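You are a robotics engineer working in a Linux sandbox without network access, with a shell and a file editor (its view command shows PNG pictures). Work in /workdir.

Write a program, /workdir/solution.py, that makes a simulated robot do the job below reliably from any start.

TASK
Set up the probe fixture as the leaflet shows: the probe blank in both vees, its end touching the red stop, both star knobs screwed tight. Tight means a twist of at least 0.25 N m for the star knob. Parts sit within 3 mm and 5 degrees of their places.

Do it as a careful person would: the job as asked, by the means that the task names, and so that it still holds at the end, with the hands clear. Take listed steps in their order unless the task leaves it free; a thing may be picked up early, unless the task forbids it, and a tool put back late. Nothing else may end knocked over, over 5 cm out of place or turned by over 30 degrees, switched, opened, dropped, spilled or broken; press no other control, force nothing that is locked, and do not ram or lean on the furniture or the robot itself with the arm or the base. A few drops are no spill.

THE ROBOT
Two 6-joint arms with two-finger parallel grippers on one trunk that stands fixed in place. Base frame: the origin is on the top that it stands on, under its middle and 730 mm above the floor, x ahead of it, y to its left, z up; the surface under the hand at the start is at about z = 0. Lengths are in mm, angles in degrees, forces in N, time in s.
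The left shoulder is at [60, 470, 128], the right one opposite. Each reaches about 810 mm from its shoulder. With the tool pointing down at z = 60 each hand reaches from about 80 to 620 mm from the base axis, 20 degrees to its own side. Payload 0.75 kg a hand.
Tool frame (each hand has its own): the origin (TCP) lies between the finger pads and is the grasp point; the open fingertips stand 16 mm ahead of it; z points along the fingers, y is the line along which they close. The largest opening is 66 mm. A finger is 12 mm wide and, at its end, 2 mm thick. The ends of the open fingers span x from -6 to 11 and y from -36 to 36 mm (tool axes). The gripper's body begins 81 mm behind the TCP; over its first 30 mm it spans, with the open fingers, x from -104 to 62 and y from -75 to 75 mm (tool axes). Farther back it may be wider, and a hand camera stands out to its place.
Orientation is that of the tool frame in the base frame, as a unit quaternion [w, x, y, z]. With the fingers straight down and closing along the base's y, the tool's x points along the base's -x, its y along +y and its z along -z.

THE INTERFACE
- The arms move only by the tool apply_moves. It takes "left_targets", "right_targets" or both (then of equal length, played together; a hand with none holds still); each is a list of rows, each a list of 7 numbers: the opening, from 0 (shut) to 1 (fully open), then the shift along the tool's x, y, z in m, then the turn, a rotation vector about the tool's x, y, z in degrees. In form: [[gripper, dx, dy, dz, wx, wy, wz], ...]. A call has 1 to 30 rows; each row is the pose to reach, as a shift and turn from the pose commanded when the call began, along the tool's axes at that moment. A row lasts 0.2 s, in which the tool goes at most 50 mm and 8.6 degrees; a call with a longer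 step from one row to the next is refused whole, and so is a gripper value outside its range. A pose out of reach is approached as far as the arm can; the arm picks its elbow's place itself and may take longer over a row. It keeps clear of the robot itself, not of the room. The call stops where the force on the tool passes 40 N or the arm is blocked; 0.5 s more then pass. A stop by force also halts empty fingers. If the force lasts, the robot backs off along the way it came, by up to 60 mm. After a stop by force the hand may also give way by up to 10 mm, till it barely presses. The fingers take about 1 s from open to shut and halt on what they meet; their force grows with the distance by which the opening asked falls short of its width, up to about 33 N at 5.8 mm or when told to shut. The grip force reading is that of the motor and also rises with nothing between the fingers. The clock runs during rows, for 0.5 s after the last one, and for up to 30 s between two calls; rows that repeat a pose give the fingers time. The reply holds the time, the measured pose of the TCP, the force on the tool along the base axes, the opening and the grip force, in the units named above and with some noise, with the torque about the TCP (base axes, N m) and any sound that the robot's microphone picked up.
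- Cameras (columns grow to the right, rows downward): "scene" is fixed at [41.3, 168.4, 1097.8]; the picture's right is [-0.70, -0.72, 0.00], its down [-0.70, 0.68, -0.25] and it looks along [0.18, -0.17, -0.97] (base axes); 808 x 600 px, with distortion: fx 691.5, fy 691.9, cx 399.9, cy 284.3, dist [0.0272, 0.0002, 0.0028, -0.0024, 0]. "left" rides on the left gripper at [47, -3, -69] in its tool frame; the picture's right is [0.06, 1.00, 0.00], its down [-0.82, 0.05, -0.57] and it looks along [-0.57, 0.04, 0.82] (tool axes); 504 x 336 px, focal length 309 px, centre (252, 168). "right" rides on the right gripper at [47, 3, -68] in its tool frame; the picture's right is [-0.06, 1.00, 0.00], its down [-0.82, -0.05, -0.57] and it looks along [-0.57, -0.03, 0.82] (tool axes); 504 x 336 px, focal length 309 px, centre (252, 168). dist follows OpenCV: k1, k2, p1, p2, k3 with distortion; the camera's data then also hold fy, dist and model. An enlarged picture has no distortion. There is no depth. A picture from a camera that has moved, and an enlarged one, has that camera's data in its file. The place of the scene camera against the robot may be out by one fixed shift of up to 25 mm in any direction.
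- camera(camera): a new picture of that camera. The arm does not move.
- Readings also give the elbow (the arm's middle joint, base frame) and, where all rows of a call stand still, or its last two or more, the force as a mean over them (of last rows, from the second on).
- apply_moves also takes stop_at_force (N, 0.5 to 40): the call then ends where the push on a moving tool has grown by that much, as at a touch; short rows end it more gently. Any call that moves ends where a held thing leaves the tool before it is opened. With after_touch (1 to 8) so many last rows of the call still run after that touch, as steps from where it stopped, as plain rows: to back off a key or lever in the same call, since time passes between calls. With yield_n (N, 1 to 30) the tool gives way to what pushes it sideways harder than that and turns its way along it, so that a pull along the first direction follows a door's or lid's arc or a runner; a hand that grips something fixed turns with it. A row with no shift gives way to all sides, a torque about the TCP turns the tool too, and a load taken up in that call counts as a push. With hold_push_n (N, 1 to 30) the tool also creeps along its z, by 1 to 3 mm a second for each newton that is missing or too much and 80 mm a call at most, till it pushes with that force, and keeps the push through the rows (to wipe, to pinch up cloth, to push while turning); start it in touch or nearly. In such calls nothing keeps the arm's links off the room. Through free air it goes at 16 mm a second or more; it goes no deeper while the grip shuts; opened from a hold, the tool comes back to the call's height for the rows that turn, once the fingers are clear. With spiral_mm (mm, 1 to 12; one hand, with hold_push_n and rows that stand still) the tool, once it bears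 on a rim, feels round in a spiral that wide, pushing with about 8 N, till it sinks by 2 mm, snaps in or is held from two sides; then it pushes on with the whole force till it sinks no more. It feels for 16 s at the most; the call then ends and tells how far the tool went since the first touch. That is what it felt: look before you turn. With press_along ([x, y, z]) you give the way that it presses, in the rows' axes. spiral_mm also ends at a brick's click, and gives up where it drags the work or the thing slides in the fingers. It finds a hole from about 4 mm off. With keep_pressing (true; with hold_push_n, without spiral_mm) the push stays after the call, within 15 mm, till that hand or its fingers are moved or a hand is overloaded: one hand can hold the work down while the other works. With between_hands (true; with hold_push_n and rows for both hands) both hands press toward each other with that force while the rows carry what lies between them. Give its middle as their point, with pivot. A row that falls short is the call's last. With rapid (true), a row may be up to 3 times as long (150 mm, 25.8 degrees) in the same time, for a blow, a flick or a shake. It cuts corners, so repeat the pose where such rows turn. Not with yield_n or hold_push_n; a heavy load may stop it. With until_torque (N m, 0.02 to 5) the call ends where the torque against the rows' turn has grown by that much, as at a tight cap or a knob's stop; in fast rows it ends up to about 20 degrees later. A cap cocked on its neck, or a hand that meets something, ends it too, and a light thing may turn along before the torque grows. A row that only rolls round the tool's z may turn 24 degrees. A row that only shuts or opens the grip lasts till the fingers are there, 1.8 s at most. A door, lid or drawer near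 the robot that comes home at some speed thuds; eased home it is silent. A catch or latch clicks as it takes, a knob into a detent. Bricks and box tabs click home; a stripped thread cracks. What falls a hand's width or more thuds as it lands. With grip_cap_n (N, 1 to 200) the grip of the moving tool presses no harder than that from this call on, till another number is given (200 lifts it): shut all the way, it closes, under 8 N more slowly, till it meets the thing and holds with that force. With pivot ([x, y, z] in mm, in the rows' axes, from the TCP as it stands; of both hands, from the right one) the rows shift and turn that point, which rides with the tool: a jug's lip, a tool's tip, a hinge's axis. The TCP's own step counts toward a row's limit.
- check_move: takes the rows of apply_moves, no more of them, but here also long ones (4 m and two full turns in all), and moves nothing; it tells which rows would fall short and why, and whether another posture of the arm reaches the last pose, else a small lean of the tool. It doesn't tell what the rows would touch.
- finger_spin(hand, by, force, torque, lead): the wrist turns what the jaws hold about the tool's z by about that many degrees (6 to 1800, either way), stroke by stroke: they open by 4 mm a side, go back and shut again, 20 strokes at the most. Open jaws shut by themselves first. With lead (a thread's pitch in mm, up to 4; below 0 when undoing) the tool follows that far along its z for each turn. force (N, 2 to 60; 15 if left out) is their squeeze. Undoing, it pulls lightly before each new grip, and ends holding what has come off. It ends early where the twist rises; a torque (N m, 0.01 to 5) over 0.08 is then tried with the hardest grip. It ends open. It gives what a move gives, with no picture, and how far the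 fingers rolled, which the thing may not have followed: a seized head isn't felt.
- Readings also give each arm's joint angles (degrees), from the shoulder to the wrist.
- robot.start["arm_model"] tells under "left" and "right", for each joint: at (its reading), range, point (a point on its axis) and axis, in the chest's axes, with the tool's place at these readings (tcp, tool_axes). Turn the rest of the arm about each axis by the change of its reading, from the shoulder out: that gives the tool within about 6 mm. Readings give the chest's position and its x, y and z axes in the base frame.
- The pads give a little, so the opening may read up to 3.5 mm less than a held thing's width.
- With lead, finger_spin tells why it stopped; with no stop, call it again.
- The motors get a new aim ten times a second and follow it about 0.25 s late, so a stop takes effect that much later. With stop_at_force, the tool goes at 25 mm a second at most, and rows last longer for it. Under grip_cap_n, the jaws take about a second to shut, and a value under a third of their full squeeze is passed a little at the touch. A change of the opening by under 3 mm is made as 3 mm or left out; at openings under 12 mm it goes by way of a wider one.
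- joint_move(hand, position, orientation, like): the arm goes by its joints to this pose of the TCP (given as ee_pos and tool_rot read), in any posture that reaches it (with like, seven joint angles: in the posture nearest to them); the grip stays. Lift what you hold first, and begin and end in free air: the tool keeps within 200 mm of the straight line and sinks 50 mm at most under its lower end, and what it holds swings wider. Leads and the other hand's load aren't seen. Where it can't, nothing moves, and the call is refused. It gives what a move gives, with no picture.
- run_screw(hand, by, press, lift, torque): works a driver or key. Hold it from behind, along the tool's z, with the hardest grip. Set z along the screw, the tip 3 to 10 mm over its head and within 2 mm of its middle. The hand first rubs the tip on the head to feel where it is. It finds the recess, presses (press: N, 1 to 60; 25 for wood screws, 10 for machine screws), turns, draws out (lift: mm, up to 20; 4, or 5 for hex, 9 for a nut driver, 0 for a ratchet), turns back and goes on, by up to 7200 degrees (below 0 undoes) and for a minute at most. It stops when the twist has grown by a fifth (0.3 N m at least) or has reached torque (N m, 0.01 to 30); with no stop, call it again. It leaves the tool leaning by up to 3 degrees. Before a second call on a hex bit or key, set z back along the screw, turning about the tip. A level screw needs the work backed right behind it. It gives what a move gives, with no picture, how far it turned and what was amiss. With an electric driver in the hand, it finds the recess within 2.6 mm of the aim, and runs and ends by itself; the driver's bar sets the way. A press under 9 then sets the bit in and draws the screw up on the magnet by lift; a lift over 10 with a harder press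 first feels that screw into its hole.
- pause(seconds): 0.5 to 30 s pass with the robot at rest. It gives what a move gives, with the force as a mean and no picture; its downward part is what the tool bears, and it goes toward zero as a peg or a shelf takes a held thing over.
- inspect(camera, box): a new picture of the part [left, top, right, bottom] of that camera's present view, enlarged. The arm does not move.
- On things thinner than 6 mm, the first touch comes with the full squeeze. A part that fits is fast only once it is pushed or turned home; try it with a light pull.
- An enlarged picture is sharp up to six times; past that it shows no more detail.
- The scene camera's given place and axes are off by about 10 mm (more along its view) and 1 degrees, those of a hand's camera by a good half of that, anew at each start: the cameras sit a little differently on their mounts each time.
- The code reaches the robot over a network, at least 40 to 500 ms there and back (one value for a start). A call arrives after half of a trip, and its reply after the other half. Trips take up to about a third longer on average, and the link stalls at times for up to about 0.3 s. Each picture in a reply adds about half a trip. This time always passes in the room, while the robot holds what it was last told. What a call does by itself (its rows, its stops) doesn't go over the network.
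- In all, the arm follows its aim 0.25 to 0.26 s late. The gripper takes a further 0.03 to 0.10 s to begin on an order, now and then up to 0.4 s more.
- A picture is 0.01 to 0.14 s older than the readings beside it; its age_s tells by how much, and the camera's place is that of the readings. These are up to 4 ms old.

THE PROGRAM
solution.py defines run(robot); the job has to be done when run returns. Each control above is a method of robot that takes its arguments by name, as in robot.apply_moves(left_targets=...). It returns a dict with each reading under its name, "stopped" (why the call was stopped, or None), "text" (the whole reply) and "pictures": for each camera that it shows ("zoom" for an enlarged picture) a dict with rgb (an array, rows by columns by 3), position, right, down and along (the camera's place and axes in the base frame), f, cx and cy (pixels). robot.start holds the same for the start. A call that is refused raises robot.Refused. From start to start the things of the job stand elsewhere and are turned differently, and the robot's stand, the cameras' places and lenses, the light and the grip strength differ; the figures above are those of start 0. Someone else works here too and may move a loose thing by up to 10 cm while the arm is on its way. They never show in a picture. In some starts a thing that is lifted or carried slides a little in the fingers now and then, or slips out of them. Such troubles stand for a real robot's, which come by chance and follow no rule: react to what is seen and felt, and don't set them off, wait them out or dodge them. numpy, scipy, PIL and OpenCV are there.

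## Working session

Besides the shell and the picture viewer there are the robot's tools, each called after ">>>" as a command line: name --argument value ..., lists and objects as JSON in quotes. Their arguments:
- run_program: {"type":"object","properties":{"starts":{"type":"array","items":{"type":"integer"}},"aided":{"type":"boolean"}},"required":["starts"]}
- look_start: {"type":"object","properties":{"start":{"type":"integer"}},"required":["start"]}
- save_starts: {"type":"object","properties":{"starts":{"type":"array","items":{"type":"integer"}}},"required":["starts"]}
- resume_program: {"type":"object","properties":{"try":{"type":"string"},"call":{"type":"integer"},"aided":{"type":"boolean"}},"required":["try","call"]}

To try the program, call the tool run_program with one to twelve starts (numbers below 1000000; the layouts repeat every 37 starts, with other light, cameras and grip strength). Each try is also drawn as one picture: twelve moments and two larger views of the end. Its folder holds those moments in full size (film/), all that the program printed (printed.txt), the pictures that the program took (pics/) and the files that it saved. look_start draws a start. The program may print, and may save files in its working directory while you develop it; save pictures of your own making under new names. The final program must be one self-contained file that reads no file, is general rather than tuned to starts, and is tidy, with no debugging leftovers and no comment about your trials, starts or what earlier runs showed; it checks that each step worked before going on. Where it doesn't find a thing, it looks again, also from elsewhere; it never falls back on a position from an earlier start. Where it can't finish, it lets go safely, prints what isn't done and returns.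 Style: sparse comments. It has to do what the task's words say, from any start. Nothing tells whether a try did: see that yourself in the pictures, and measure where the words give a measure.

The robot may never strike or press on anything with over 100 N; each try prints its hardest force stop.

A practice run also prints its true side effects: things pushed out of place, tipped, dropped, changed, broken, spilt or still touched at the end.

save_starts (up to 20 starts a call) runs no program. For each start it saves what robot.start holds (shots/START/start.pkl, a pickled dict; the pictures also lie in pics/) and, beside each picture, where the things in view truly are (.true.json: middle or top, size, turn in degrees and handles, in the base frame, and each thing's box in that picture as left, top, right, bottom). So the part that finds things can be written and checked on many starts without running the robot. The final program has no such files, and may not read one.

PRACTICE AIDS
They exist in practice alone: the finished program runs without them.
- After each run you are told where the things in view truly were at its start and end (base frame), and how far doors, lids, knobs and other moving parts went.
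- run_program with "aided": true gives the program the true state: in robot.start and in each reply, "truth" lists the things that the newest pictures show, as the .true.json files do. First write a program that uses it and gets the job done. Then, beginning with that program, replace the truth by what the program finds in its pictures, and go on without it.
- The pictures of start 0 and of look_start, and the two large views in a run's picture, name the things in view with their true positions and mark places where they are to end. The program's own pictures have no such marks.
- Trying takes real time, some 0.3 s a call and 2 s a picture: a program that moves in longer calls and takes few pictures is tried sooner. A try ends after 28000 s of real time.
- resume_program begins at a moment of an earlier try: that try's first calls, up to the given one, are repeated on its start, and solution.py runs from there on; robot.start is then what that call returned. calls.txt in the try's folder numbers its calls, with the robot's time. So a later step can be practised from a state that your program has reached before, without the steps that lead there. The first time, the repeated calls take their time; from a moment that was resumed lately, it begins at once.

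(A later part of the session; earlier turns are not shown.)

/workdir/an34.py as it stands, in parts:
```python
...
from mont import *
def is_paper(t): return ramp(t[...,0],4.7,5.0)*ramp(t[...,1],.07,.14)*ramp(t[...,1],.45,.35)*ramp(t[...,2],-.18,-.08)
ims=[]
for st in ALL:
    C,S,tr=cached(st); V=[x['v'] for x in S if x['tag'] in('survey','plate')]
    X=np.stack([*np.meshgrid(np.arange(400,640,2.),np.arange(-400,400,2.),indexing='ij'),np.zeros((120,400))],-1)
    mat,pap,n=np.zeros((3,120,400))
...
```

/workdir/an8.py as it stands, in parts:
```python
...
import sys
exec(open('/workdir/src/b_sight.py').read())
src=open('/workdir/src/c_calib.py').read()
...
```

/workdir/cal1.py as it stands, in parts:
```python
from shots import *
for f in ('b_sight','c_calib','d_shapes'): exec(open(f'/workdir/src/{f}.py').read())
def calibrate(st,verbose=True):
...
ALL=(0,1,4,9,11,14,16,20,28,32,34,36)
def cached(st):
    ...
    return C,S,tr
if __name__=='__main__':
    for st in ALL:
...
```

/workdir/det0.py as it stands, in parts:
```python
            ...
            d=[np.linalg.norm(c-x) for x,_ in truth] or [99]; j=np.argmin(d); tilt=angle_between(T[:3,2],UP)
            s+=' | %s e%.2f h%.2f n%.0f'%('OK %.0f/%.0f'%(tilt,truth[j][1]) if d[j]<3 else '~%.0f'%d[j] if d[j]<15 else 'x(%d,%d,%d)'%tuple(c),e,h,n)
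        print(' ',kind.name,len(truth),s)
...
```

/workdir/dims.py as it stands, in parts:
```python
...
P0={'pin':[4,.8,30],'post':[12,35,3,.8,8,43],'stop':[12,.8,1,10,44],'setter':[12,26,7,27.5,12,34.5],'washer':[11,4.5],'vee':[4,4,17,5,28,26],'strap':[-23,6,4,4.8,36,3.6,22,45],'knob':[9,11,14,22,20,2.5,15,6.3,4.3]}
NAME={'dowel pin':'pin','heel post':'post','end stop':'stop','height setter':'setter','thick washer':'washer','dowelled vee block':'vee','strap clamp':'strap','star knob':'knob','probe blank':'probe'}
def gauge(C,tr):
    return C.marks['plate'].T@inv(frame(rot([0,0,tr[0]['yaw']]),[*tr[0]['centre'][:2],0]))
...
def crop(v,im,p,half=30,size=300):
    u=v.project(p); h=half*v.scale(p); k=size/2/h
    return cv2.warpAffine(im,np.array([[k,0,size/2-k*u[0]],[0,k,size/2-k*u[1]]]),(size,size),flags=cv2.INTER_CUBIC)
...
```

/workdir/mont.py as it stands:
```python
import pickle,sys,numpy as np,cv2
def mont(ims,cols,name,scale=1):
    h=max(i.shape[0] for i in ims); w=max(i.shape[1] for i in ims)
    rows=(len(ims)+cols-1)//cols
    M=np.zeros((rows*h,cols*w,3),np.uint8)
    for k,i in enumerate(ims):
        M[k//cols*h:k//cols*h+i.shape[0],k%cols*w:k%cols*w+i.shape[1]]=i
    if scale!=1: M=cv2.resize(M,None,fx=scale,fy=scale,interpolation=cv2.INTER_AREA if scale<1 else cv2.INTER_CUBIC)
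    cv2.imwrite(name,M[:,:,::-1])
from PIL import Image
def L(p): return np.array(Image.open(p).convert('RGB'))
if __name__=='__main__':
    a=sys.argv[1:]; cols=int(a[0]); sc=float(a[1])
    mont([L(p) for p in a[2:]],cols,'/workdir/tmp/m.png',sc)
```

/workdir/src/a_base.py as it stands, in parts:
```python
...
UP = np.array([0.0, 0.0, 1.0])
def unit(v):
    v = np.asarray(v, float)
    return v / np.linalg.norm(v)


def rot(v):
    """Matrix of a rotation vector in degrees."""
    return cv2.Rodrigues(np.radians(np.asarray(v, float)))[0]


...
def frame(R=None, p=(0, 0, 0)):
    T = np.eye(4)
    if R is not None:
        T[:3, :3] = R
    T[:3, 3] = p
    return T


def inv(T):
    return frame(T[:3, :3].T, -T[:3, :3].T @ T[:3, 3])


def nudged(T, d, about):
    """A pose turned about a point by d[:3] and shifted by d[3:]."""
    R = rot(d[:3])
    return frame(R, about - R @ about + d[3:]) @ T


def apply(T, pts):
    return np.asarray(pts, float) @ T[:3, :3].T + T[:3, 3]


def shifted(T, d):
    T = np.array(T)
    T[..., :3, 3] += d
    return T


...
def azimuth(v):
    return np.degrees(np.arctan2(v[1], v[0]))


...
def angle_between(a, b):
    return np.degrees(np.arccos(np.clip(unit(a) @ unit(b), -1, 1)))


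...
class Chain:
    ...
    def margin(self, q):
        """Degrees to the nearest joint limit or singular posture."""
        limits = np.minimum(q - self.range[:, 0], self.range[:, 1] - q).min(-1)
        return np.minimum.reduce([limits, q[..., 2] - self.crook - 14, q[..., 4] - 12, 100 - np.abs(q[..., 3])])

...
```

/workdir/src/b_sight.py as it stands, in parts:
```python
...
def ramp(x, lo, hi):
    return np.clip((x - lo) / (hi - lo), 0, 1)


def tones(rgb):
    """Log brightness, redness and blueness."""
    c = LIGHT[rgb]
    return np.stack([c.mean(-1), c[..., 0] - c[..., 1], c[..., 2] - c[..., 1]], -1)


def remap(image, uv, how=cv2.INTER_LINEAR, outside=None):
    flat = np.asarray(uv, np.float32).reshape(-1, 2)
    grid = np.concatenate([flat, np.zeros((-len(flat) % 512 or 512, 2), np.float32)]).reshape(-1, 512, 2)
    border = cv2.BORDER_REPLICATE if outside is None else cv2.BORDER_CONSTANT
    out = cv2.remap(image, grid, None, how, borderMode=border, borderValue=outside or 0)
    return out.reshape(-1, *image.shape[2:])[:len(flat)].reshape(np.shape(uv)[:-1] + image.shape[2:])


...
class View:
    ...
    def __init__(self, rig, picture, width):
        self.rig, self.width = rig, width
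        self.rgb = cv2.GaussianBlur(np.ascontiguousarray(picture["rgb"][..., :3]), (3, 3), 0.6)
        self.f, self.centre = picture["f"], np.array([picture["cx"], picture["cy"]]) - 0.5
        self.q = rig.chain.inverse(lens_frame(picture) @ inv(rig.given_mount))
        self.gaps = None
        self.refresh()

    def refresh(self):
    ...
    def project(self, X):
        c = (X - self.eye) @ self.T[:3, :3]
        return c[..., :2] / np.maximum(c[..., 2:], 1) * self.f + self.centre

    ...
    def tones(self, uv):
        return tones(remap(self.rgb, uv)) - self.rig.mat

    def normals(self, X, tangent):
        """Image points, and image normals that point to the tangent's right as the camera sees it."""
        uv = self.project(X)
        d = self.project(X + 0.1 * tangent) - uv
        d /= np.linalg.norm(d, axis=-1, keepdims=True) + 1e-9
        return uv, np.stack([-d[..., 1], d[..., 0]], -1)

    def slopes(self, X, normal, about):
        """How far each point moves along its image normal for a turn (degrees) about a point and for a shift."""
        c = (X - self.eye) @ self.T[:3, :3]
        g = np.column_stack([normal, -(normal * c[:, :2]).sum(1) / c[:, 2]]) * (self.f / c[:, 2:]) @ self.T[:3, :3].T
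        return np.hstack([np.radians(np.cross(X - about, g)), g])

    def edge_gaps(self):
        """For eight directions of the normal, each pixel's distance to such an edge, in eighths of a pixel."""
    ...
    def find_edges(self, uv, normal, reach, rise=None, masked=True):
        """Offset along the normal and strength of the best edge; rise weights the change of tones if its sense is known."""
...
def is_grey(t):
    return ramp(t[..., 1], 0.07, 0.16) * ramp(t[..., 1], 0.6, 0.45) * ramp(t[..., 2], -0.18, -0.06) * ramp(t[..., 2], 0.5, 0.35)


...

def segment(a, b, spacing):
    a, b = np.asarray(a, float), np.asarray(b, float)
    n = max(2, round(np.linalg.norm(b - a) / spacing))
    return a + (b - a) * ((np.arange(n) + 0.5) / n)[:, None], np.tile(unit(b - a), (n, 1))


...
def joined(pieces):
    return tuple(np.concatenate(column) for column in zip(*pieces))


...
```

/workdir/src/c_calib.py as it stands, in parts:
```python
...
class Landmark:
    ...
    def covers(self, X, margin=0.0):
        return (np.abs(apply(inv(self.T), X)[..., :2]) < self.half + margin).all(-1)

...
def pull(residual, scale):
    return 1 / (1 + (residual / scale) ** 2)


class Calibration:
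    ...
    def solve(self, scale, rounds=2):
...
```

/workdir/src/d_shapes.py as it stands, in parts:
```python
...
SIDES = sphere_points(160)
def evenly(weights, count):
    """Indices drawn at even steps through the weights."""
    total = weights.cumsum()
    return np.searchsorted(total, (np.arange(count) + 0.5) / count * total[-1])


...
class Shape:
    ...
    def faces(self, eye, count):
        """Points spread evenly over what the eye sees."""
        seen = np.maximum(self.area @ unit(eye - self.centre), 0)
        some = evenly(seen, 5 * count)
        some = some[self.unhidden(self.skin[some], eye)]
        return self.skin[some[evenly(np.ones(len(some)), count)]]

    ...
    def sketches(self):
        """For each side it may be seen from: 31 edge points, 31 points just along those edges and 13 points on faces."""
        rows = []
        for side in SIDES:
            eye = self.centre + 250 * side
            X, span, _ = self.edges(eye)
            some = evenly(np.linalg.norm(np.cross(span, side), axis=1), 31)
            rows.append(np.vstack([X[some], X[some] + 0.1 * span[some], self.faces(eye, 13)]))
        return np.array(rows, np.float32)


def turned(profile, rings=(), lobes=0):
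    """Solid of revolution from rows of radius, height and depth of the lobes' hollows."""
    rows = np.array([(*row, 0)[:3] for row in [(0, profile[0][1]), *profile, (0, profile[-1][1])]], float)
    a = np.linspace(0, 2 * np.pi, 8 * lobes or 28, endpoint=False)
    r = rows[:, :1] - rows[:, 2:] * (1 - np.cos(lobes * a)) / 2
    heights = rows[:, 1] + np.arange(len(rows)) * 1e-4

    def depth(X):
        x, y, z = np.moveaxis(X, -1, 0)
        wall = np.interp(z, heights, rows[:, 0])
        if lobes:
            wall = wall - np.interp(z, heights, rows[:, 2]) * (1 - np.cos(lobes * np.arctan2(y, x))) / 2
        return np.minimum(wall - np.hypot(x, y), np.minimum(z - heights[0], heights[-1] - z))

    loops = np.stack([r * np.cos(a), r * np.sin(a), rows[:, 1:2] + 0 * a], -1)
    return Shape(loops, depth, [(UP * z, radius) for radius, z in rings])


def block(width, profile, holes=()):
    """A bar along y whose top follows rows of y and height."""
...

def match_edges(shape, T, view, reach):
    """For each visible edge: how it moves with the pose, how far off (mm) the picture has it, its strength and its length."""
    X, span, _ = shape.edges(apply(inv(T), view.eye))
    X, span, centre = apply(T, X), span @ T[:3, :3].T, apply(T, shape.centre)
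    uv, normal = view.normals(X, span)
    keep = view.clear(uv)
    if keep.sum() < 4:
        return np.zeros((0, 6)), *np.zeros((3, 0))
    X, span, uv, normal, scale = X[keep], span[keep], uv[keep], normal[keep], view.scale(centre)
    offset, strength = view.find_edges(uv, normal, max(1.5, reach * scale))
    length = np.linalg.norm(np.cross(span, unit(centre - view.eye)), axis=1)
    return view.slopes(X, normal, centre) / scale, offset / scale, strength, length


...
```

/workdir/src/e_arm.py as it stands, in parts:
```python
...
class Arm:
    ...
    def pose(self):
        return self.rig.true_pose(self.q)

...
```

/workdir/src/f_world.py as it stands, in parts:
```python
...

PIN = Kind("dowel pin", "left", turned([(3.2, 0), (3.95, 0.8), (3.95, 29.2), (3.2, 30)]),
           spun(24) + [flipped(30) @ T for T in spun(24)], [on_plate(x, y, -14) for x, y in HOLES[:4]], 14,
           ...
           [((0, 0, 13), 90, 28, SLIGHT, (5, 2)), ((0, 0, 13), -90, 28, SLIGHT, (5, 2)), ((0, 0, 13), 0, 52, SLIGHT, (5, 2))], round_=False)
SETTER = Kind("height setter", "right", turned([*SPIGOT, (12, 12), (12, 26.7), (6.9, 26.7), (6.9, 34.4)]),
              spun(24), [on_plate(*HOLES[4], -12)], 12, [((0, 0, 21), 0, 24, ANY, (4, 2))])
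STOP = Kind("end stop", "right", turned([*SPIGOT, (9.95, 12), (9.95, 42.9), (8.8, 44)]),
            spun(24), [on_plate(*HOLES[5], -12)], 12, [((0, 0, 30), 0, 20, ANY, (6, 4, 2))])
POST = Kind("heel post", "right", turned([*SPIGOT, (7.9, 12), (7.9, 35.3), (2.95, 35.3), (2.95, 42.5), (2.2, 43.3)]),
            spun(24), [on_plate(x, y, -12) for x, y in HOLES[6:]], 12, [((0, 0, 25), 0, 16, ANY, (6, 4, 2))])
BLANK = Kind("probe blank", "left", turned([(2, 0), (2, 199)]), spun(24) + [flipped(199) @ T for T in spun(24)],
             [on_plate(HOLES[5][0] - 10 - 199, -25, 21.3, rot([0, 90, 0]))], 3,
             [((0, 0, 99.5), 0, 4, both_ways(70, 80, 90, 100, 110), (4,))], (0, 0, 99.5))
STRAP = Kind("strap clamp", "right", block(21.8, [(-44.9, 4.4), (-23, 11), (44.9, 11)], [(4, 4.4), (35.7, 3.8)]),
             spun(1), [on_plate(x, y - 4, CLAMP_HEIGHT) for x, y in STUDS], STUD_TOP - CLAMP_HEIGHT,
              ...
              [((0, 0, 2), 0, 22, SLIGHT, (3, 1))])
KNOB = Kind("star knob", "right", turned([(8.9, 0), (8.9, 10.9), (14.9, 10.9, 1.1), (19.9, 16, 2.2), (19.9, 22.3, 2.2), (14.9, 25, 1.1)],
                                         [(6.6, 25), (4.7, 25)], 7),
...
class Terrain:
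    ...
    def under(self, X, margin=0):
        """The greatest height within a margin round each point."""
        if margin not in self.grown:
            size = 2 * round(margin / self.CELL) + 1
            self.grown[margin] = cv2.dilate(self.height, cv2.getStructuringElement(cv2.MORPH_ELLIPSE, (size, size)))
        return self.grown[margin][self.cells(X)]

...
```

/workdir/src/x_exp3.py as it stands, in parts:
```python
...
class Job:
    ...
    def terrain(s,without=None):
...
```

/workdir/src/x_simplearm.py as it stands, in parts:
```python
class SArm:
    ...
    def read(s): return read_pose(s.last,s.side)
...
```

View /workdir/tmp/m.png

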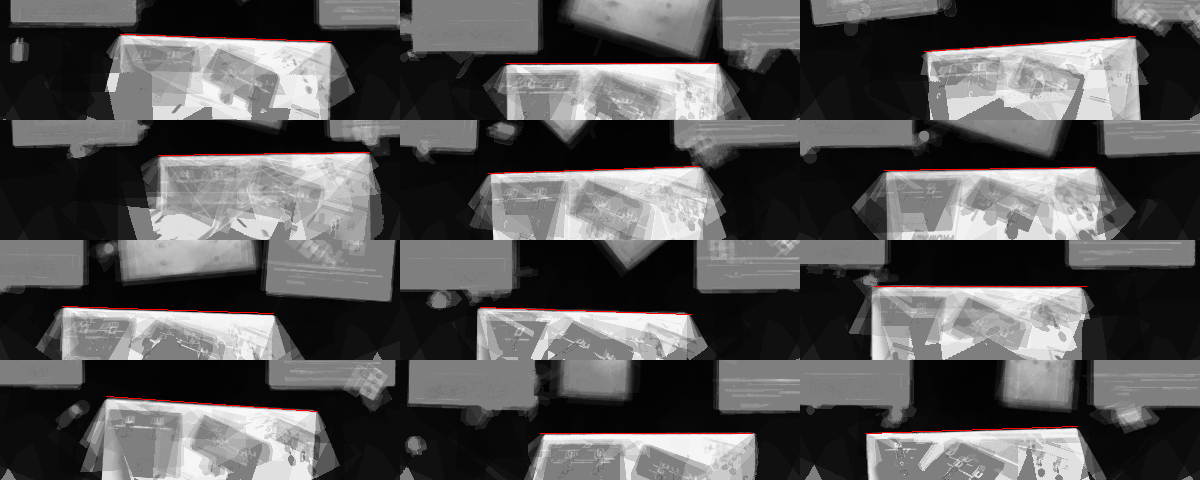

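```bash
cd /workdir
mkdir -p old && cp -r src old/src_v1 && python - <<'E'
import re
s=open('src/d_shapes.py').read()
s=s.replace('''        """For each side it may be seen from: 31 edge points, 31 points just along those edges and 13 points on faces."""
''','''        """For each side it may be seen from: edge points, as many points just along those edges, and 13 points on faces."""
''').replace("axis=1), 31)","axis=1), 31 if self.radius < 60 else 93)")
s=s.replace("a = np.linspace(0, 2 * np.pi, 8 * lobes or 28, endpoint=False)","a = np.linspace(0, 2 * np.pi, 8 * lobes or max(28, 2 * int(rows[:, 0].max())), endpoint=False)")
i=s.index('def match_edges')
s=s[:i]+'''def match_edges(shape, T, view, reach, cover=None):
    """For each visible edge: how it moves with the pose, how far off (mm) the picture has it, its strength and its length."""
    X, span, _ = shape.edges(apply(inv(T), view.eye))
    X, span, centre = apply(T, X), span @ T[:3, :3].T, apply(T, shape.centre)
    uv, normal = view.normals(X, span)
    keep = view.clear(uv) & (True if cover is None else ~cover(view.eye, X))
    if keep.sum() < 4:
        return np.zeros((0, 6)), *np.zeros((3, 0))
    X, span, uv, normal = X[keep], span[keep], uv[keep], normal[keep]
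    scale = view.scale(X.mean(0))
    offset, strength = view.find_edges(uv, normal, max(1.5, reach * scale))
    length = np.linalg.norm(np.cross(span, unit(X.mean(0) - view.eye)), axis=1)
    return view.slopes(X, normal, centre) / scale, offset / scale, strength, length


def information(*spreads):
    return np.diag(np.array(spreads, float) ** -2)


def fit_pose(shape, T, views, reaches, prior, cover=None):
    """Pulls a pose onto the pictures' edges; prior is the information matrix that holds it where it was."""
    moved = np.zeros(6)
    for reach in reaches:
        H, g = prior.copy(), -prior @ moved
        centre = apply(T, shape.centre)
        for view in views:
            J, r, strength, length = match_edges(shape, T, view, reach, cover)
            noise = max(reach / 3, 0.4 / view.scale(centre), 0.12)
            w = length * ramp(strength, 0.04, 0.25) * pull(r, noise) * 0.2 / noise ** 2
            H += J.T @ (J * w[:, None])
            g += J.T @ (w * r)
        d = np.linalg.solve(H, g)
        T, moved = nudged(T, d, centre), moved + d
    return T


def support(shape, T, views, cover=None):
    """The share of the edges in sight that the pictures bear out."""
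    met, total = 0.0, 8.0
    for view in views:
        _, r, strength, length = match_edges(shape, T, view, 0.8, cover)
        tolerance = max(0.45, 1 / view.scale(apply(T, shape.centre)))
        met += length @ (ramp(strength, 0.03, 0.14) * np.exp(-(r / tolerance) ** 2))
        total += length.sum()
    return met / total
'''
open('src/d_shapes.py','w').write(s)
s=open('src/b_sight.py').read()
s=s.replace('''def segment(a''','''def is_paper(t):
    return ramp(t[..., 0], 4.7, 5.0) * is_grey(t)


def segment(a''')
s=s.replace("        self.gaps = None\n        self.refresh()","        self.gaps = None\n        self.refresh()")
open('src/b_sight.py','w').write(s)
E
rm src/e_arm.py src/f_world.py
cat > src/e_parts.py <<'E'


FULL_WIDTH = 66.0
FINGERTIP = np.array([3.4, 0.0, 16.0])


def spun(count):
    return [frame(rot([0, 0, 360 * k / count])) for k in range(count)]


def either_end(length):
    return spun(24) + [frame(rot([0, 180, 0]), [0, 0, length]) @ T for T in spun(24)]


def on_plate(x, y, z, R=None):
    return frame(R, [x, y, PLATE_TOP + z])


def both_ways(*angles):
    return sorted({sign * a for a in angles for sign in (-1, 1)})


class Kind:
    """A kind of part.

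    likenesses: motions that leave it as it was. rests: turns in which it stays on a flat top, with the risk of leaving it so.
    holds: rows of the point between the pads, the grip's turn, the width there, and depths behind the fingertips.
    entry: the height over its seat at which its point meets its mate. lift: how high the boards may hold it.
    """

    LEANS = both_ways(0, 10, 20, 30, 40, 45, 50, 60, 75, 90, 105, 120, 130, 135, 140, 150, 165, 180)[1:]

    def __init__(self, name, side, colour, shape, likenesses, rests, holds, seats, entry, point=(0, 0, 0), lift=0):
        self.name, self.side, self.colour, self.shape, self.seats, self.entry = name, side, colour, shape, seats, entry
        self.likenesses, self.point, self.lift = np.array(likenesses), np.array(point, float), lift
        self.round = len(likenesses) > 2
        self.rests, self.risks = [rot(turn) for turn, _ in rests], [risk for _, risk in rests]
        rows = [(frame(rot(turn), at) @ frame(rot([0, 180 - lean, 0])) @ frame(p=[0, 0, depth] - FINGERTIP), width, 0.3 * k, at)
                for at, turn, width, depths in holds for lean in self.LEANS for k, depth in enumerate(depths)]
        self.grasps, self.widths, self.flaws, self.pinches = (np.array(column, float) for column in zip(*rows))

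    def lowest(self, T):
        return apply(T, self.shape.corners)[:, 2].min()

    def levelled(self, T):
        """The same place; a round part that lies is spun until its x axis is level."""
        up = T[2, :3]
        if not self.round or abs(up[2]) > 0.995:
            return T
        return T @ frame(rot([0, 0, azimuth(up) - 90]))

    def rested(self, T, floor):
        """The nearest way to rest on a floor, if the pose is that but for the error of measuring."""
        ups = np.array([R[2] @ L[:3, :3] for R in self.rests for L in self.likenesses]) @ self.levelled(T)[:3, :3].T
        up = ups[ups[:, 2].argmax()]
        if angle_between(up, UP) > min(7, 130 / self.shape.radius):
            return None
        T = nudged(T, np.r_[np.degrees(np.cross(up, UP)), 0, 0, 0], apply(T, self.shape.centre))
        gap = min((self.lowest(T) - floor - lift for lift in (0, self.lift)), key=abs)
        return shifted(T, -gap * UP) if abs(gap) < 2 else T


UPRIGHT, LYING, INVERTED, ON_SIDE = (0, 0, 0), (90, 0, 0), (180, 0, 0), (0, 90, 0)
ACROSS = [(0, 0, 90), (0, 0, -90)]
SPIGOT = [(3.2, 0), (4, 0.8), (4, 12)]
STUDS, STUD_TOP, STRAP_SEAT, THREAD_START = [(-50, 17), (50, 17)], 52.0, 23.3, 46.0
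WASHER_SEAT, KNOB_SEAT = STRAP_SEAT + 11, STRAP_SEAT + 15

PIN = Kind("dowel pin", "left", is_steel, turned([(3.2, 0), (3.95, 0.8), (3.95, 29.2), (3.2, 30)]), either_end(30),
           [(UPRIGHT, 0.5), (LYING, 2)], [((0, 0, 23), UPRIGHT, 8, (4, 2, 0.5, -0.7))],
           [on_plate(x, y, -14) for x, y in HOLES[:4]], 14)
VEE = Kind("vee block", "left", is_steel,
           block(28.1, [(-26, 22), (-3.45, 22), (0, 18.5), (3.45, 22), (26, 22)], [(-17, 5.05), (17, 5.05)]), spun(2),
           [(UPRIGHT, 0), (ON_SIDE, 0), (LYING, 0.5), (INVERTED, 0)],
           [((0, 0, 13), turn, 28, (5, 2)) for turn in ACROSS] + [((0, 0, 13), UPRIGHT, 52, (5, 2))],
           [on_plate(x, -25, 0) for x in (-50, 50)], 16)
SETTER = Kind("height setter", "right", is_brass, turned([*SPIGOT, (12, 12), (12, 26.7), (6.9, 26.7), (6.9, 34.4)]), spun(24),
              [(UPRIGHT, 1.5), (LYING, 2), (INVERTED, 0)], [((0, 0, 21), UPRIGHT, 24, (4, 2))], [on_plate(*HOLES[4], -12)], 12)
STOP = Kind("end stop", "right", is_red, turned([*SPIGOT, (9.95, 12), (9.95, 42.9), (8.8, 44)]), spun(24),
            [(UPRIGHT, 1.5), (LYING, 2), (INVERTED, 0)], [((0, 0, 30), UPRIGHT, 20, (6, 4, 2))], [on_plate(*HOLES[5], -12)], 12)
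POST = Kind("heel post", "right", is_black, turned([*SPIGOT, (7.9, 12), (7.9, 35.3), (2.95, 35.3), (2.95, 42.5), (2.2, 43.3)]), spun(24),
            [(UPRIGHT, 1.5), (LYING, 2)], [((0, 0, 25), UPRIGHT, 16, (6, 4, 2))], [on_plate(x, y, -12) for x, y in HOLES[6:]], 12)
BLANK = Kind("probe blank", "left", is_steel, turned([(2, 0), (2, 199)]), either_end(199),
             [(LYING, 2)], [((0, 0, 99.5), UPRIGHT, 4, (4, 1.2))],
             [on_plate(HOLES[5][0] - 10 - 199, -25, 21.3, rot(ON_SIDE))], 3, (0, 0, 99.5), lift=20)
STRAP = Kind("strap clamp", "right", is_blue, block(21.8, [(-44.9, 4.4), (-23, 11), (44.9, 11)], [(4, 4.4), (35.7, 3.8)]), spun(1),
             [(UPRIGHT, 0), (INVERTED, 0), (ON_SIDE, 0), ((0, -90, 0), 0), ((-90, 0, 0), 2)],
             [((0, 4, 6), turn, 22, (3, 1)) for turn in ACROSS] + [((0, 0, 5.5), (turn, 0, 0), 11, (3,)) for turn in (-90, 90)],
             [on_plate(x, y - 4, STRAP_SEAT) for x, y in STUDS], STUD_TOP - STRAP_SEAT, (0, 4, 0))
WASHER = Kind("washer", "right", is_steel, turned([(10.8, 0), (10.8, 4)], [(4.6, 4)]), spun(24),
              [(UPRIGHT, 0)], [((0, 0, 2), UPRIGHT, 22, (3, 1.2, 0))],
              [on_plate(x, y, WASHER_SEAT) for x, y in STUDS], STUD_TOP - WASHER_SEAT, lift=8)
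KNOB = Kind("star knob", "right", is_black,
            turned([(8.9, 0), (8.9, 10.9), (14.9, 10.9, 1.1), (19.9, 16, 2.2), (19.9, 22.3, 2.2), (14.9, 25, 1.1)], [(6.6, 25), (4.7, 25)], 7),
            spun(24), [(UPRIGHT, 0), ((57, 0, 0), 1), (LYING, 4), (INVERTED, 0)], [((0, 0, 19), UPRIGHT, 39, (6, 3))],
            [on_plate(x, y, THREAD_START) for x, y in STUDS], STUD_TOP - THREAD_START)
STEPS = [PIN, VEE, SETTER, STOP, POST, BLANK, STRAP, WASHER, KNOB]


class Part:
    def __init__(self, kind, T, score=0.0):
        self.kind, self.T, self.score = kind, T, score
        self.seat, self.views, self.banned = None, [], []

    @property
    def centre(self):
        return apply(self.T, self.kind.shape.centre)
E
cat > src/f_terrain.py <<'E'


def slab(x, y, length, width, height):
    return block(length, [(-width / 2, height), (width / 2, height)]), frame(p=[x, y, 0])


FURNISHINGS = {
    "left": [slab(-70, 0, 26, 180, 17), slab(-117, 0, 13, 86, 9.2), slab(80, -55, 26, 9, 32), slab(80, 55, 26, 9, 32)],
    "right": [slab(90, 0, 26, 180, 23), slab(-117, 0, 13, 86, 9.2), slab(14.5, -30, 7, 7, 17), slab(5, -89, 7, 7, 17),
              slab(-78, -60, 12, 12, 17), slab(-78, -100, 12, 12, 17)],
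    "plate": [(turned([(4, 0), (4, STUD_TOP - 1), (3, STUD_TOP)]), on_plate(x, y, 0)) for x, y in STUDS]}
LEAFLET = block(430, [(0, 2), (132, 285), (150, 285)])
ARM_FOOT, ARM_COLUMN, POLE = turned([(102, 0), (102, 20)]), turned([(62, 0), (62, 130)]), turned([(50, 0), (50, 40), (25, 40), (25, 400)])


class Terrain:
    """Heights of all that stands on the table, on a grid; floor holds those of the flat tops alone."""

    CELL, CORNER, SIZE = 2.0, np.array([-160.0, -700.0]), (480, 700)

    def __init__(self, marks, things):
        self.floor = np.zeros(self.SIZE, np.float32)
        for mark in marks:
            self.floor[mark.covers(self.grid())] = mark.top
        self.height, self.fixed, self.grown = self.floor.copy(), things, {}
        for shape, T in things:
            self.add(shape, T)

    @classmethod
    def grid(cls):
        xy = (np.indices(cls.SIZE).transpose(1, 2, 0) + 0.5) * cls.CELL + cls.CORNER
        return np.concatenate([xy, np.zeros((*cls.SIZE, 1))], -1)

    def cells(self, X):
        ij = np.clip(((X[..., :2] - self.CORNER) / self.CELL).astype(int), 0, np.array(self.SIZE) - 1)
        return ij[..., 0], ij[..., 1]

    def add(self, shape, T):
        X = apply(T, shape.skin)
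        for d in ((-0.7, -0.7, 0), (-0.7, 0.7, 0), (0.7, -0.7, 0), (0.7, 0.7, 0)):
            np.maximum.at(self.height, self.cells(X + d), X[:, 2].astype(np.float32))

    def with_parts(self, parts):
        other = copy.copy(self)
        other.height, other.grown = self.height.copy(), {}
        for part in parts:
            other.add(part.kind.shape, part.T)
        return other

    def under(self, X, margin=0):
        """The greatest height within a margin round each point."""
        if margin not in self.grown:
            size = 2 * round(margin / self.CELL) + 1
            self.grown[margin] = cv2.dilate(self.height, cv2.getStructuringElement(cv2.MORPH_ELLIPSE, (size, size)))
        return self.grown[margin][self.cells(X)]

    def hides(self, eye, X):
        way = (eye - X) / np.linalg.norm(eye - X, axis=1, keepdims=True)
        P = X + np.r_[1.2, 3:80:3][:, None, None] * way
        return (P[..., 2] < self.under(P) - 0.5).any(0)

    def plain(self, view):
        """Where a picture shows bare mat or board, were it not for the parts."""
        mask = np.ones(view.hidden.shape, np.uint8)
        plate = self.grid()[::4, ::4][self.floor[::4, ::4] == PLATE_TOP] + PLATE_TOP * UP
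        for X in [plate] + [apply(T, shape.skin[::1 + len(shape.skin) // 1500]) for shape, T in self.fixed]:
            X = X[(X - view.eye) @ view.T[:3, 2] > 15]
            if len(X):
                cv2.fillConvexPoly(mask, cv2.convexHull(np.round(view.project(X)).astype(np.int32)), 0)
        return cv2.erode(mask, np.ones((5, 5), np.uint8))


def ground_map(views, colour):
    """For each cell of the table, the share of the pictures that show that colour there."""
    X = Terrain.grid()
    total, seen = np.zeros((2, *Terrain.SIZE), np.float32)
    for view in views:
        near = np.linalg.norm(X - view.eye, axis=-1) < 520
        uv = view.project(X[near])
        clear, t = view.clear(uv), view.tones(uv)
        total[near] += clear * colour(t) * (t[:, 0] > 3.5)
        seen[near] += clear
    return total / (seen + 0.3)


def find_leaflet(terrain, paper, mat):
    """The pose of the leaflet, from its white lower margin."""
    ys = np.arange(-210, 211, 10)
    inside = [(5, y, 0) for y in ys]
    outside = [(-5, y, 0) for y in ys] + [(x, y, 0) for x in (4, 8, 12, 16) for y in (-222, 222)]
    places = np.stack(np.meshgrid(np.arange(420, 620, 2), np.arange(-180, 180, 4), 0), -1).reshape(-1, 3)
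    best, evidence = (-np.inf,), paper - mat
    for turn in range(-10, 11):
        a, b = (evidence[terrain.cells(places[:, None] + X @ rot([0, 0, turn]).T)].sum(1) for X in (inside, outside))
        best = max(best, ((a - b).max(), (a - b).argmax(), turn))
    return frame(rot([0, 0, best[2] - 90]), places[best[1]])


def turns(v):
    return Rotation.from_rotvec(v, degrees=True).as_matrix().astype(np.float32)


def spaced(p, score, gap, count):
    """Indices of the best points that keep a gap between them."""
    order, keep = np.argsort(-score), []
    while len(order) and len(keep) < count:
        keep.append(order[0])
        order = order[np.linalg.norm(p[order] - p[order[0]], axis=1) > gap]
    return np.array(keep, int)


class Search:
    """Looks for parts of one kind in some pictures. A guess is a rotation and the place of the part's middle."""

    def __init__(self, kind, views, terrain=None):
        self.kind, self.shape, self.views, self.terrain = kind, kind.shape, views, terrain
        self.colours = [kind.colour(tones(view.rgb) - view.rig.mat).astype(np.float32) for view in views]
        self.random = np.random.default_rng(len(views))

    def rate(self, R, p, tolerance):
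        """How well each guess meets the pictures' edges, and how well their colours."""
        edges, hue, seen = np.zeros((3, len(p)), np.float32)
        sketches = self.shape.sketches - self.shape.centre.astype(np.float32)
        n = (sketches.shape[1] - 13) // 2
        for view, colour in zip(self.views, self.colours):
            d, axes = (view.eye - p).astype(np.float32), view.T[:3, :3].astype(np.float32)
            (height, width), middle = view.hidden.shape, view.project(p) - view.centre
            i = np.flatnonzero((np.abs(middle).max(1) < width + self.shape.radius * view.f / 250) & ((d * d).sum(1) < 400 ** 2))
            side = ((d[i, None] @ R[i])[:, 0] @ SIDES.T).argmax(1)
            c = sketches[side] @ (R[i].transpose(0, 2, 1) @ axes) - (d[i] @ axes)[:, None]
            scale = view.f / np.maximum(c[..., 2], 1)
            u, v = (c[..., k] * scale + np.float32(view.centre[k] + 0.5) for k in (0, 1))
            way = np.round(np.arctan2(u[:, n:2 * n] - u[:, :n], v[:, :n] - v[:, n:2 * n]) * (8 / np.pi)).astype(int) % 8
            at = np.clip(v, 0, height - 1).astype(int) * width + np.clip(u, 0, width - 1).astype(int)
            clear = (view.hidden.ravel()[at] == 0) & (u > 1) & (u < width - 1) & (v > 1) & (v < height - 1)
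            gap = view.edge_gaps().ravel()[way * (height * width) + at[:, :n]] / np.minimum(8 * np.hypot(1.3, tolerance * scale[:, :1]), 255)
            edges[i] += (np.maximum(1 - gap * gap, 0) * clear[:, :n]).mean(1)
            hue[i] += (colour.ravel()[at[:, 2 * n:]] * clear[:, 2 * n:]).mean(1)
            seen[i] += clear[:, :n].mean(1)
        return edges / (seen + 0.7), hue / (seen + 0.7)

    def merit(self, R, p, tolerance):
        edges, hue = self.rate(R, p, tolerance)
        return edges + 0.5 * hue - (0 if self.terrain is None else 0.5 * ramp(self.terrain.under(p) - p[:, 2], -1, 2))

    def guesses(self, ground, count):
        """Guesses in all ways of resting, wherever the pictures agree on the part's colour."""
        found = []
        ground = ground + UP * self.terrain.floor[self.terrain.cells(ground)][:, None]
        for k, rest in enumerate(self.kind.rests):
            z = (self.shape.corners - self.shape.centre) @ rest[2]
            feet = np.concatenate([ground + UP * lift for lift in {0, self.kind.lift}])
            own, seen = np.zeros((2, len(feet)))
            for view, colour in zip(self.views, self.colours):
                uv = view.project(feet + UP * (np.ptp(z) - 2))
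                clear = view.clear(uv)
                own, seen = own + clear * remap(colour, uv), seen + clear
            weight = np.maximum(own / (seen + 0.7) - 0.2, 0) ** 2 + 1e-5 * (seen > 0) + 1e-9
            n = count // (2 + k)
            tilt = self.random.normal(0, min(14, 600 / self.shape.radius), (n, 3)) * [1, 1, 0] * (self.random.random((n, 1)) < 0.35)
            p = feet[evenly(weight, n)] + self.random.normal(0, 1, (n, 3)) * [1, 1, 0] + UP * (0.15 * np.linalg.norm(tilt, axis=1)[:, None] - z.min())
            found.append((turns(tilt) @ turns(self.random.uniform(0, 360, (n, 1)) * UP) @ rest.astype(np.float32), p))
        return joined(found)

    def refine(self, R, p, keep, freedom=np.ones(6)):
        """Breeds the best guesses toward the pictures."""
        best = spaced(p, self.merit(R, p, 4), 5, keep)
        for tolerance, share in ((3.5, 1), (3, 0.75), (2.4, 0.5), (1.8, 0.4), (1.3, 0.3), (1, 0.25), (0.7, 0.25)):
            n, brood = len(best), 40
            d = (self.random.random((n * brood, 6)) < 0.5) * self.random.normal(0, 0.6 * tolerance, (n * brood, 6)) * freedom
            d[::brood] = 0
            R, p = turns(d[:, :3] * 57 / self.shape.radius) @ R[best].repeat(brood, 0), p[best].repeat(brood, 0) + d[:, 3:]
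            if self.kind is BLANK:
                p += R[:, :, 2] * 8 * d[:, 3:4]
            merit = self.merit(R, p, tolerance)
            best = merit.reshape(n, brood).argmax(1) + brood * np.arange(n)
            best = best[spaced(p[best], merit[best], 3, max(1, int(keep * share)))]
        return [frame(r, c - r @ self.shape.centre) for r, c in zip(Rotation.from_matrix(R[best]).as_matrix(), p[best])]

    def as_guesses(self, poses):
        poses = np.reshape(poses, (-1, 4, 4))
        return poses[:, :3, :3].astype(np.float32), poses[:, :3, :3] @ self.shape.centre + poses[:, :3, 3]

    def score(self, T):
        """From 0 to 1, how sure it is that such a part has this pose."""
        X = apply(T, self.shape.skin[::5])
        floating = ramp((X[:, 2] - self.terrain.under(X, 4)).min(), 2.5, 6)
        sunk = ramp(np.mean(X[:, 2] < self.terrain.under(X) - 2), 0.45, 0.7)
        views = [view for view in self.views if np.linalg.norm(view.eye - X[0]) < 400]
        hue = self.rate(*self.as_guesses(T), 0.5)[1][0]
        return support(self.shape, T, views, self.terrain.hides) * (0.4 + 0.6 * ramp(hue, 0, 0.45)) * (1 - 0.5 * max(floating, sunk))

    def find(self, ground, count, seeds=()):
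        """Likely parts over some points of the table, best first."""
        for view, colour in zip(self.views, self.colours):
            colour *= 0.35 + 0.65 * self.terrain.plain(view)
        parts = []
        for T in self.refine(*joined([self.guesses(ground, count), self.as_guesses(seeds)]), int(count ** 0.5 / 3)):
            views = [view for view in self.views if np.linalg.norm(view.eye - apply(T, self.shape.centre)) < 400]
            T = fitted(self.kind, T, views, self.terrain, (1.5, 1))
            parts.append(Part(self.kind, T, self.score(T)))
        best = spaced(np.array([part.centre for part in parts]), np.array([part.score for part in parts]), max(8, 0.6 * self.shape.radius), 8)
        return [parts[k] for k in best]


def fitted(kind, T, views, terrain, reaches=(2, 1.2, 0.8, 0.6)):
    """The pose of a part on the table, set flat on what it rests on where the pictures allow."""
    T = fit_pose(kind.shape, T, views, reaches, information(5, 5, 8, 3, 3, 3), terrain.hides)
    flat = kind.rested(T, terrain.floor[terrain.cells(apply(T, kind.shape.centre))])
    if flat is None:
        return T
    flat = fit_pose(kind.shape, flat, views, reaches[-2:], information(0.02, 0.02, 8, 3, 3, 0.3), terrain.hides)
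    return flat if support(kind.shape, flat, views, terrain.hides) > 0.85 * support(kind.shape, T, views, terrain.hides) else T
E
cat > det1.py <<'E'
from cal1 import *
for f in ('e_parts','f_terrain'): exec(open(f'/workdir/src/{f}.py').read())
from dims import gauge,draw,crop
KN={'dowel pin':PIN,'heel post':POST,'end stop':STOP,'height setter':SETTER,'thick washer':WASHER,'dowelled vee block':VEE,'strap clamp':STRAP,'star knob':KNOB,'probe blank':BLANK}
def world(C,V):
    things=[(sh,m.T@T) for n,m in C.marks.items() for sh,T in FURNISHINGS[n]]+[(POLE,frame())]+[(sh,frame(p=r.chain.shoulder*[1,1,0])) for r in C.rigs.values() for sh in (ARM_FOOT,ARM_COLUMN)]
    t=Terrain(C.marks.values(),things); mat=ground_map(V,is_mat)
    things.append((LEAFLET,find_leaflet(t,ground_map(V,is_paper),mat)))
    return Terrain(C.marks.values(),things),mat
if __name__=='__main__':
  import sys
  for st in [int(a) for a in sys.argv[1:]] or ALL:
    C,S,tr=cached(st); G=gauge(C,tr); t0=time.time()
    base,mat=world(C,[x['v'] for x in S if x['tag'] in('survey','plate')]); print('start',st,'t %.1f'%(time.time()-t0)); parts=[]
    X=base.grid()
    for kind in (VEE,BLANK,PIN,STOP,SETTER,STRAP,KNOB,POST,WASHER):
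        V=[x['v'] for x in S if x['tag'] in('survey',) and x['v'].rig.side==kind.side]; sg=1 if kind.side=='left' else -1
        ground=X[(X[...,0]>60)&(X[...,0]<620)&(X[...,1]*sg>30)&(X[...,1]*sg<560)&(mat<.8)]
        out=Search(kind,V,base.with_parts(parts)).find(ground,14000); parts+=[p for p in out[:len(kind.seats)] if p.score>.35]
        truth=[(apply(G,t['centre']),t['tilt']) for t in tr if KN.get(t['name']) is kind]; s=''
        for p in out[:len(kind.seats)+1]:
            d=[np.linalg.norm(p.centre-x) for x,_ in truth] or [99]; j=np.argmin(d); tilt=angle_between(p.T[:3,2],UP)
            s+='|%s %.2f'%('OK%.0f/%.0f'%(tilt,truth[j][1]) if d[j]<3 else '~%.0f'%d[j] if d[j]<15 else 'x(%d,%d,%d)'%tuple(p.centre),p.score)
        print(' ',kind.name[:5],len(truth),s.replace('OK0/0','ok'))
    print('  t %.1f'%(time.time()-t0))
E
export OMP_NUM_THREADS=1; (python det1.py 0 9 14 > tmp/a.txt &  python det1.py 16 20 28 > tmp/b.txt; wait); cat tmp/a.txt tmp/b.txt
```

```text
start 0 t 5.7
  vee b 2 |~3 0.70|~3 0.64|x(354,474,33) 0.33
  probe 1 |x(275,526,3) 0.51|OK90/0 0.50
  dowel 4 |ok 0.56|OK90/90 0.49|ok 0.49|x(195,352,11) 0.47|ok 0.46
  end s 1 |~4 0.63|~13 0.27
  heigh 1 |ok 0.69
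  strap 2 |~5 0.69|OK180/0 0.68
  star  2 |x(614,-557,18) 0.63|~4 0.58|ok 0.54
  heel  2 |ok 0.64|ok 0.62|x(570,-558,22) 0.38
  washe 2 |ok 0.71|ok 0.69|x(189,-237,13) 0.41
  t 39.2
start 9 t 5.5
  vee b 2 |ok 0.56|ok 0.54
  probe 1 |OK90/0 0.50|x(272,528,5) 0.50
  dowel 4 |x(203,528,6) 0.53|ok 0.45|x(176,400,12) 0.43|ok 0.41|x(315,480,28) 0.34
  end s 1 |ok 0.57
  heigh 1 |~3 0.58|x(337,-287,22) 0.18
  strap 2 |ok 0.69|~5 0.56
  star  0 |x(332,-283,21) 0.52|x(457,-248,14) 0.46|x(552,-552,21) 0.21
  heel  2 |ok 0.58|x(613,-551,1) 0.46|x(465,-246,25) 0.45
  washe 2 |~3 0.74|~3 0.66|x(194,-237,16) 0.56
  t 34.7
start 14 t 5.1
  vee b 2 |ok 0.69|OK180/0 0.68
  probe 1 |~12 0.59|x(272,479,2) 0.57
  dowel 4 |x(212,315,9) 0.61|x(201,515,4) 0.56|x(204,477,9) 0.50|x(213,351,13) 0.49|OK100/90 0.47
  end s 1 |OK180/180 0.51|x(425,-140,10) 0.35
  heigh 1 |ok 0.66|x(347,-426,16) 0.20
  strap 2 |OK180/0 0.76|ok 0.64
  star  1 |x(347,-424,21) 0.56|OK8/0 0.54
  heel  2 |OK90/90 0.59|ok 0.57|x(302,-313,33) 0.45
  washe 2 |ok 0.75|ok 0.69|x(198,-279,10) 0.47
  t 32.7
start 16 t 5.7
  vee b 2 |OK180/0 0.79|ok 0.68|x(426,257,35) 0.49
  probe 1 |x(340,463,4) 0.58|x(462,281,34) 0.50
  dowel 4 |x(253,423,4) 0.55|x(259,278,10) 0.48|ok 0.46|ok 0.46|x(260,259,12) 0.45
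  end s 1 |ok 0.63
  heigh 1 |OK180/180 0.79|x(393,-485,20) 0.19
  strap 2 |OK9/10 0.84|OK180/0 0.68|x(241,-264,13) 0.49
  star  0 |x(390,-480,21) 0.66|x(373,-389,27) 0.47
  heel  2 |OK90/90 0.66|OK90/90 0.66|x(381,-391,33) 0.42
  washe 2 |~3 0.76|~4 0.71|x(237,-369,18) 0.52
  t 39.6
start 20 t 5.5
  vee b 2 |ok 0.70|OK6/0 0.65|x(426,254,19) 0.52
  probe 1 |OK90/0 0.48|x(297,480,4) 0.48
  dowel 4 |x(243,340,8) 0.54|x(257,480,6) 0.52|ok 0.49|x(246,305,15) 0.48|x(246,334,15) 0.47
  end s 1 |ok 0.65
  heigh 1 |ok 0.73|x(437,-429,11) 0.28
  strap 2 |OK167/10 0.65|OK5/0 0.60
  star  2 |ok 0.61|OK42/45 0.60
  heel  2 |ok 0.65|ok 0.63|x(522,-331,25) 0.41
  washe 2 |ok 0.74|ok 0.69|x(246,-331,18) 0.48
  t 37.3
start 28 t 5.9
  vee b 2 |ok 0.77|ok 0.76
  probe 1 |x(289,425,3) 0.52|OK90/0 0.49
  dowel 4 |x(214,426,10) 0.55|x(210,464,6) 0.55|x(199,292,12) 0.55|x(200,251,9) 0.54|ok 0.51
  end s 1 |ok 0.58
  heigh 1 |ok 0.75
  strap 2 |ok 0.82|OK175/9 0.66
  star  2 |ok 0.64|OK90/90 0.53
  heel  2 |ok 0.66|ok 0.66|x(357,-459,35) 0.50
  washe 2 |ok 0.67|ok 0.65|x(197,-366,19) 0.50
  t 34.8
```

```bash
cd /workdir && cat > an35.py <<'E'
from det1 import *
from mont import *
ims=[]
for st in (14,16,20,28):
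    C,S,tr=cached(st); G=gauge(C,tr); V=[x['v'] for x in S if x['tag']=='survey' and x['side']=='left']
    for t in [t for t in tr if t['name']=='dowel pin'][:2]:
        c=apply(G,t['centre']); W=[v for v in V if v.clear(v.project(c))][:5]
        Z=[x['v'] for x in S if x['tag']=='close' and x['zoom'] and x['thing']==t][:3]
        row=[crop(v,v.rgb,c,28,150) for v in W]; row+=[0*row[0]]*(5-len(row)); row+=[crop(v,v.rgb,c,28,150) for v in Z]; ims+=row+[0*row[0]]*(8-len(row))
print(Z[0].rgb.shape)
mont(ims,8,'tmp/m.png',1)
E
OMP_NUM_THREADS=1 python an35.py
```

```text
(336, 504, 3)
```

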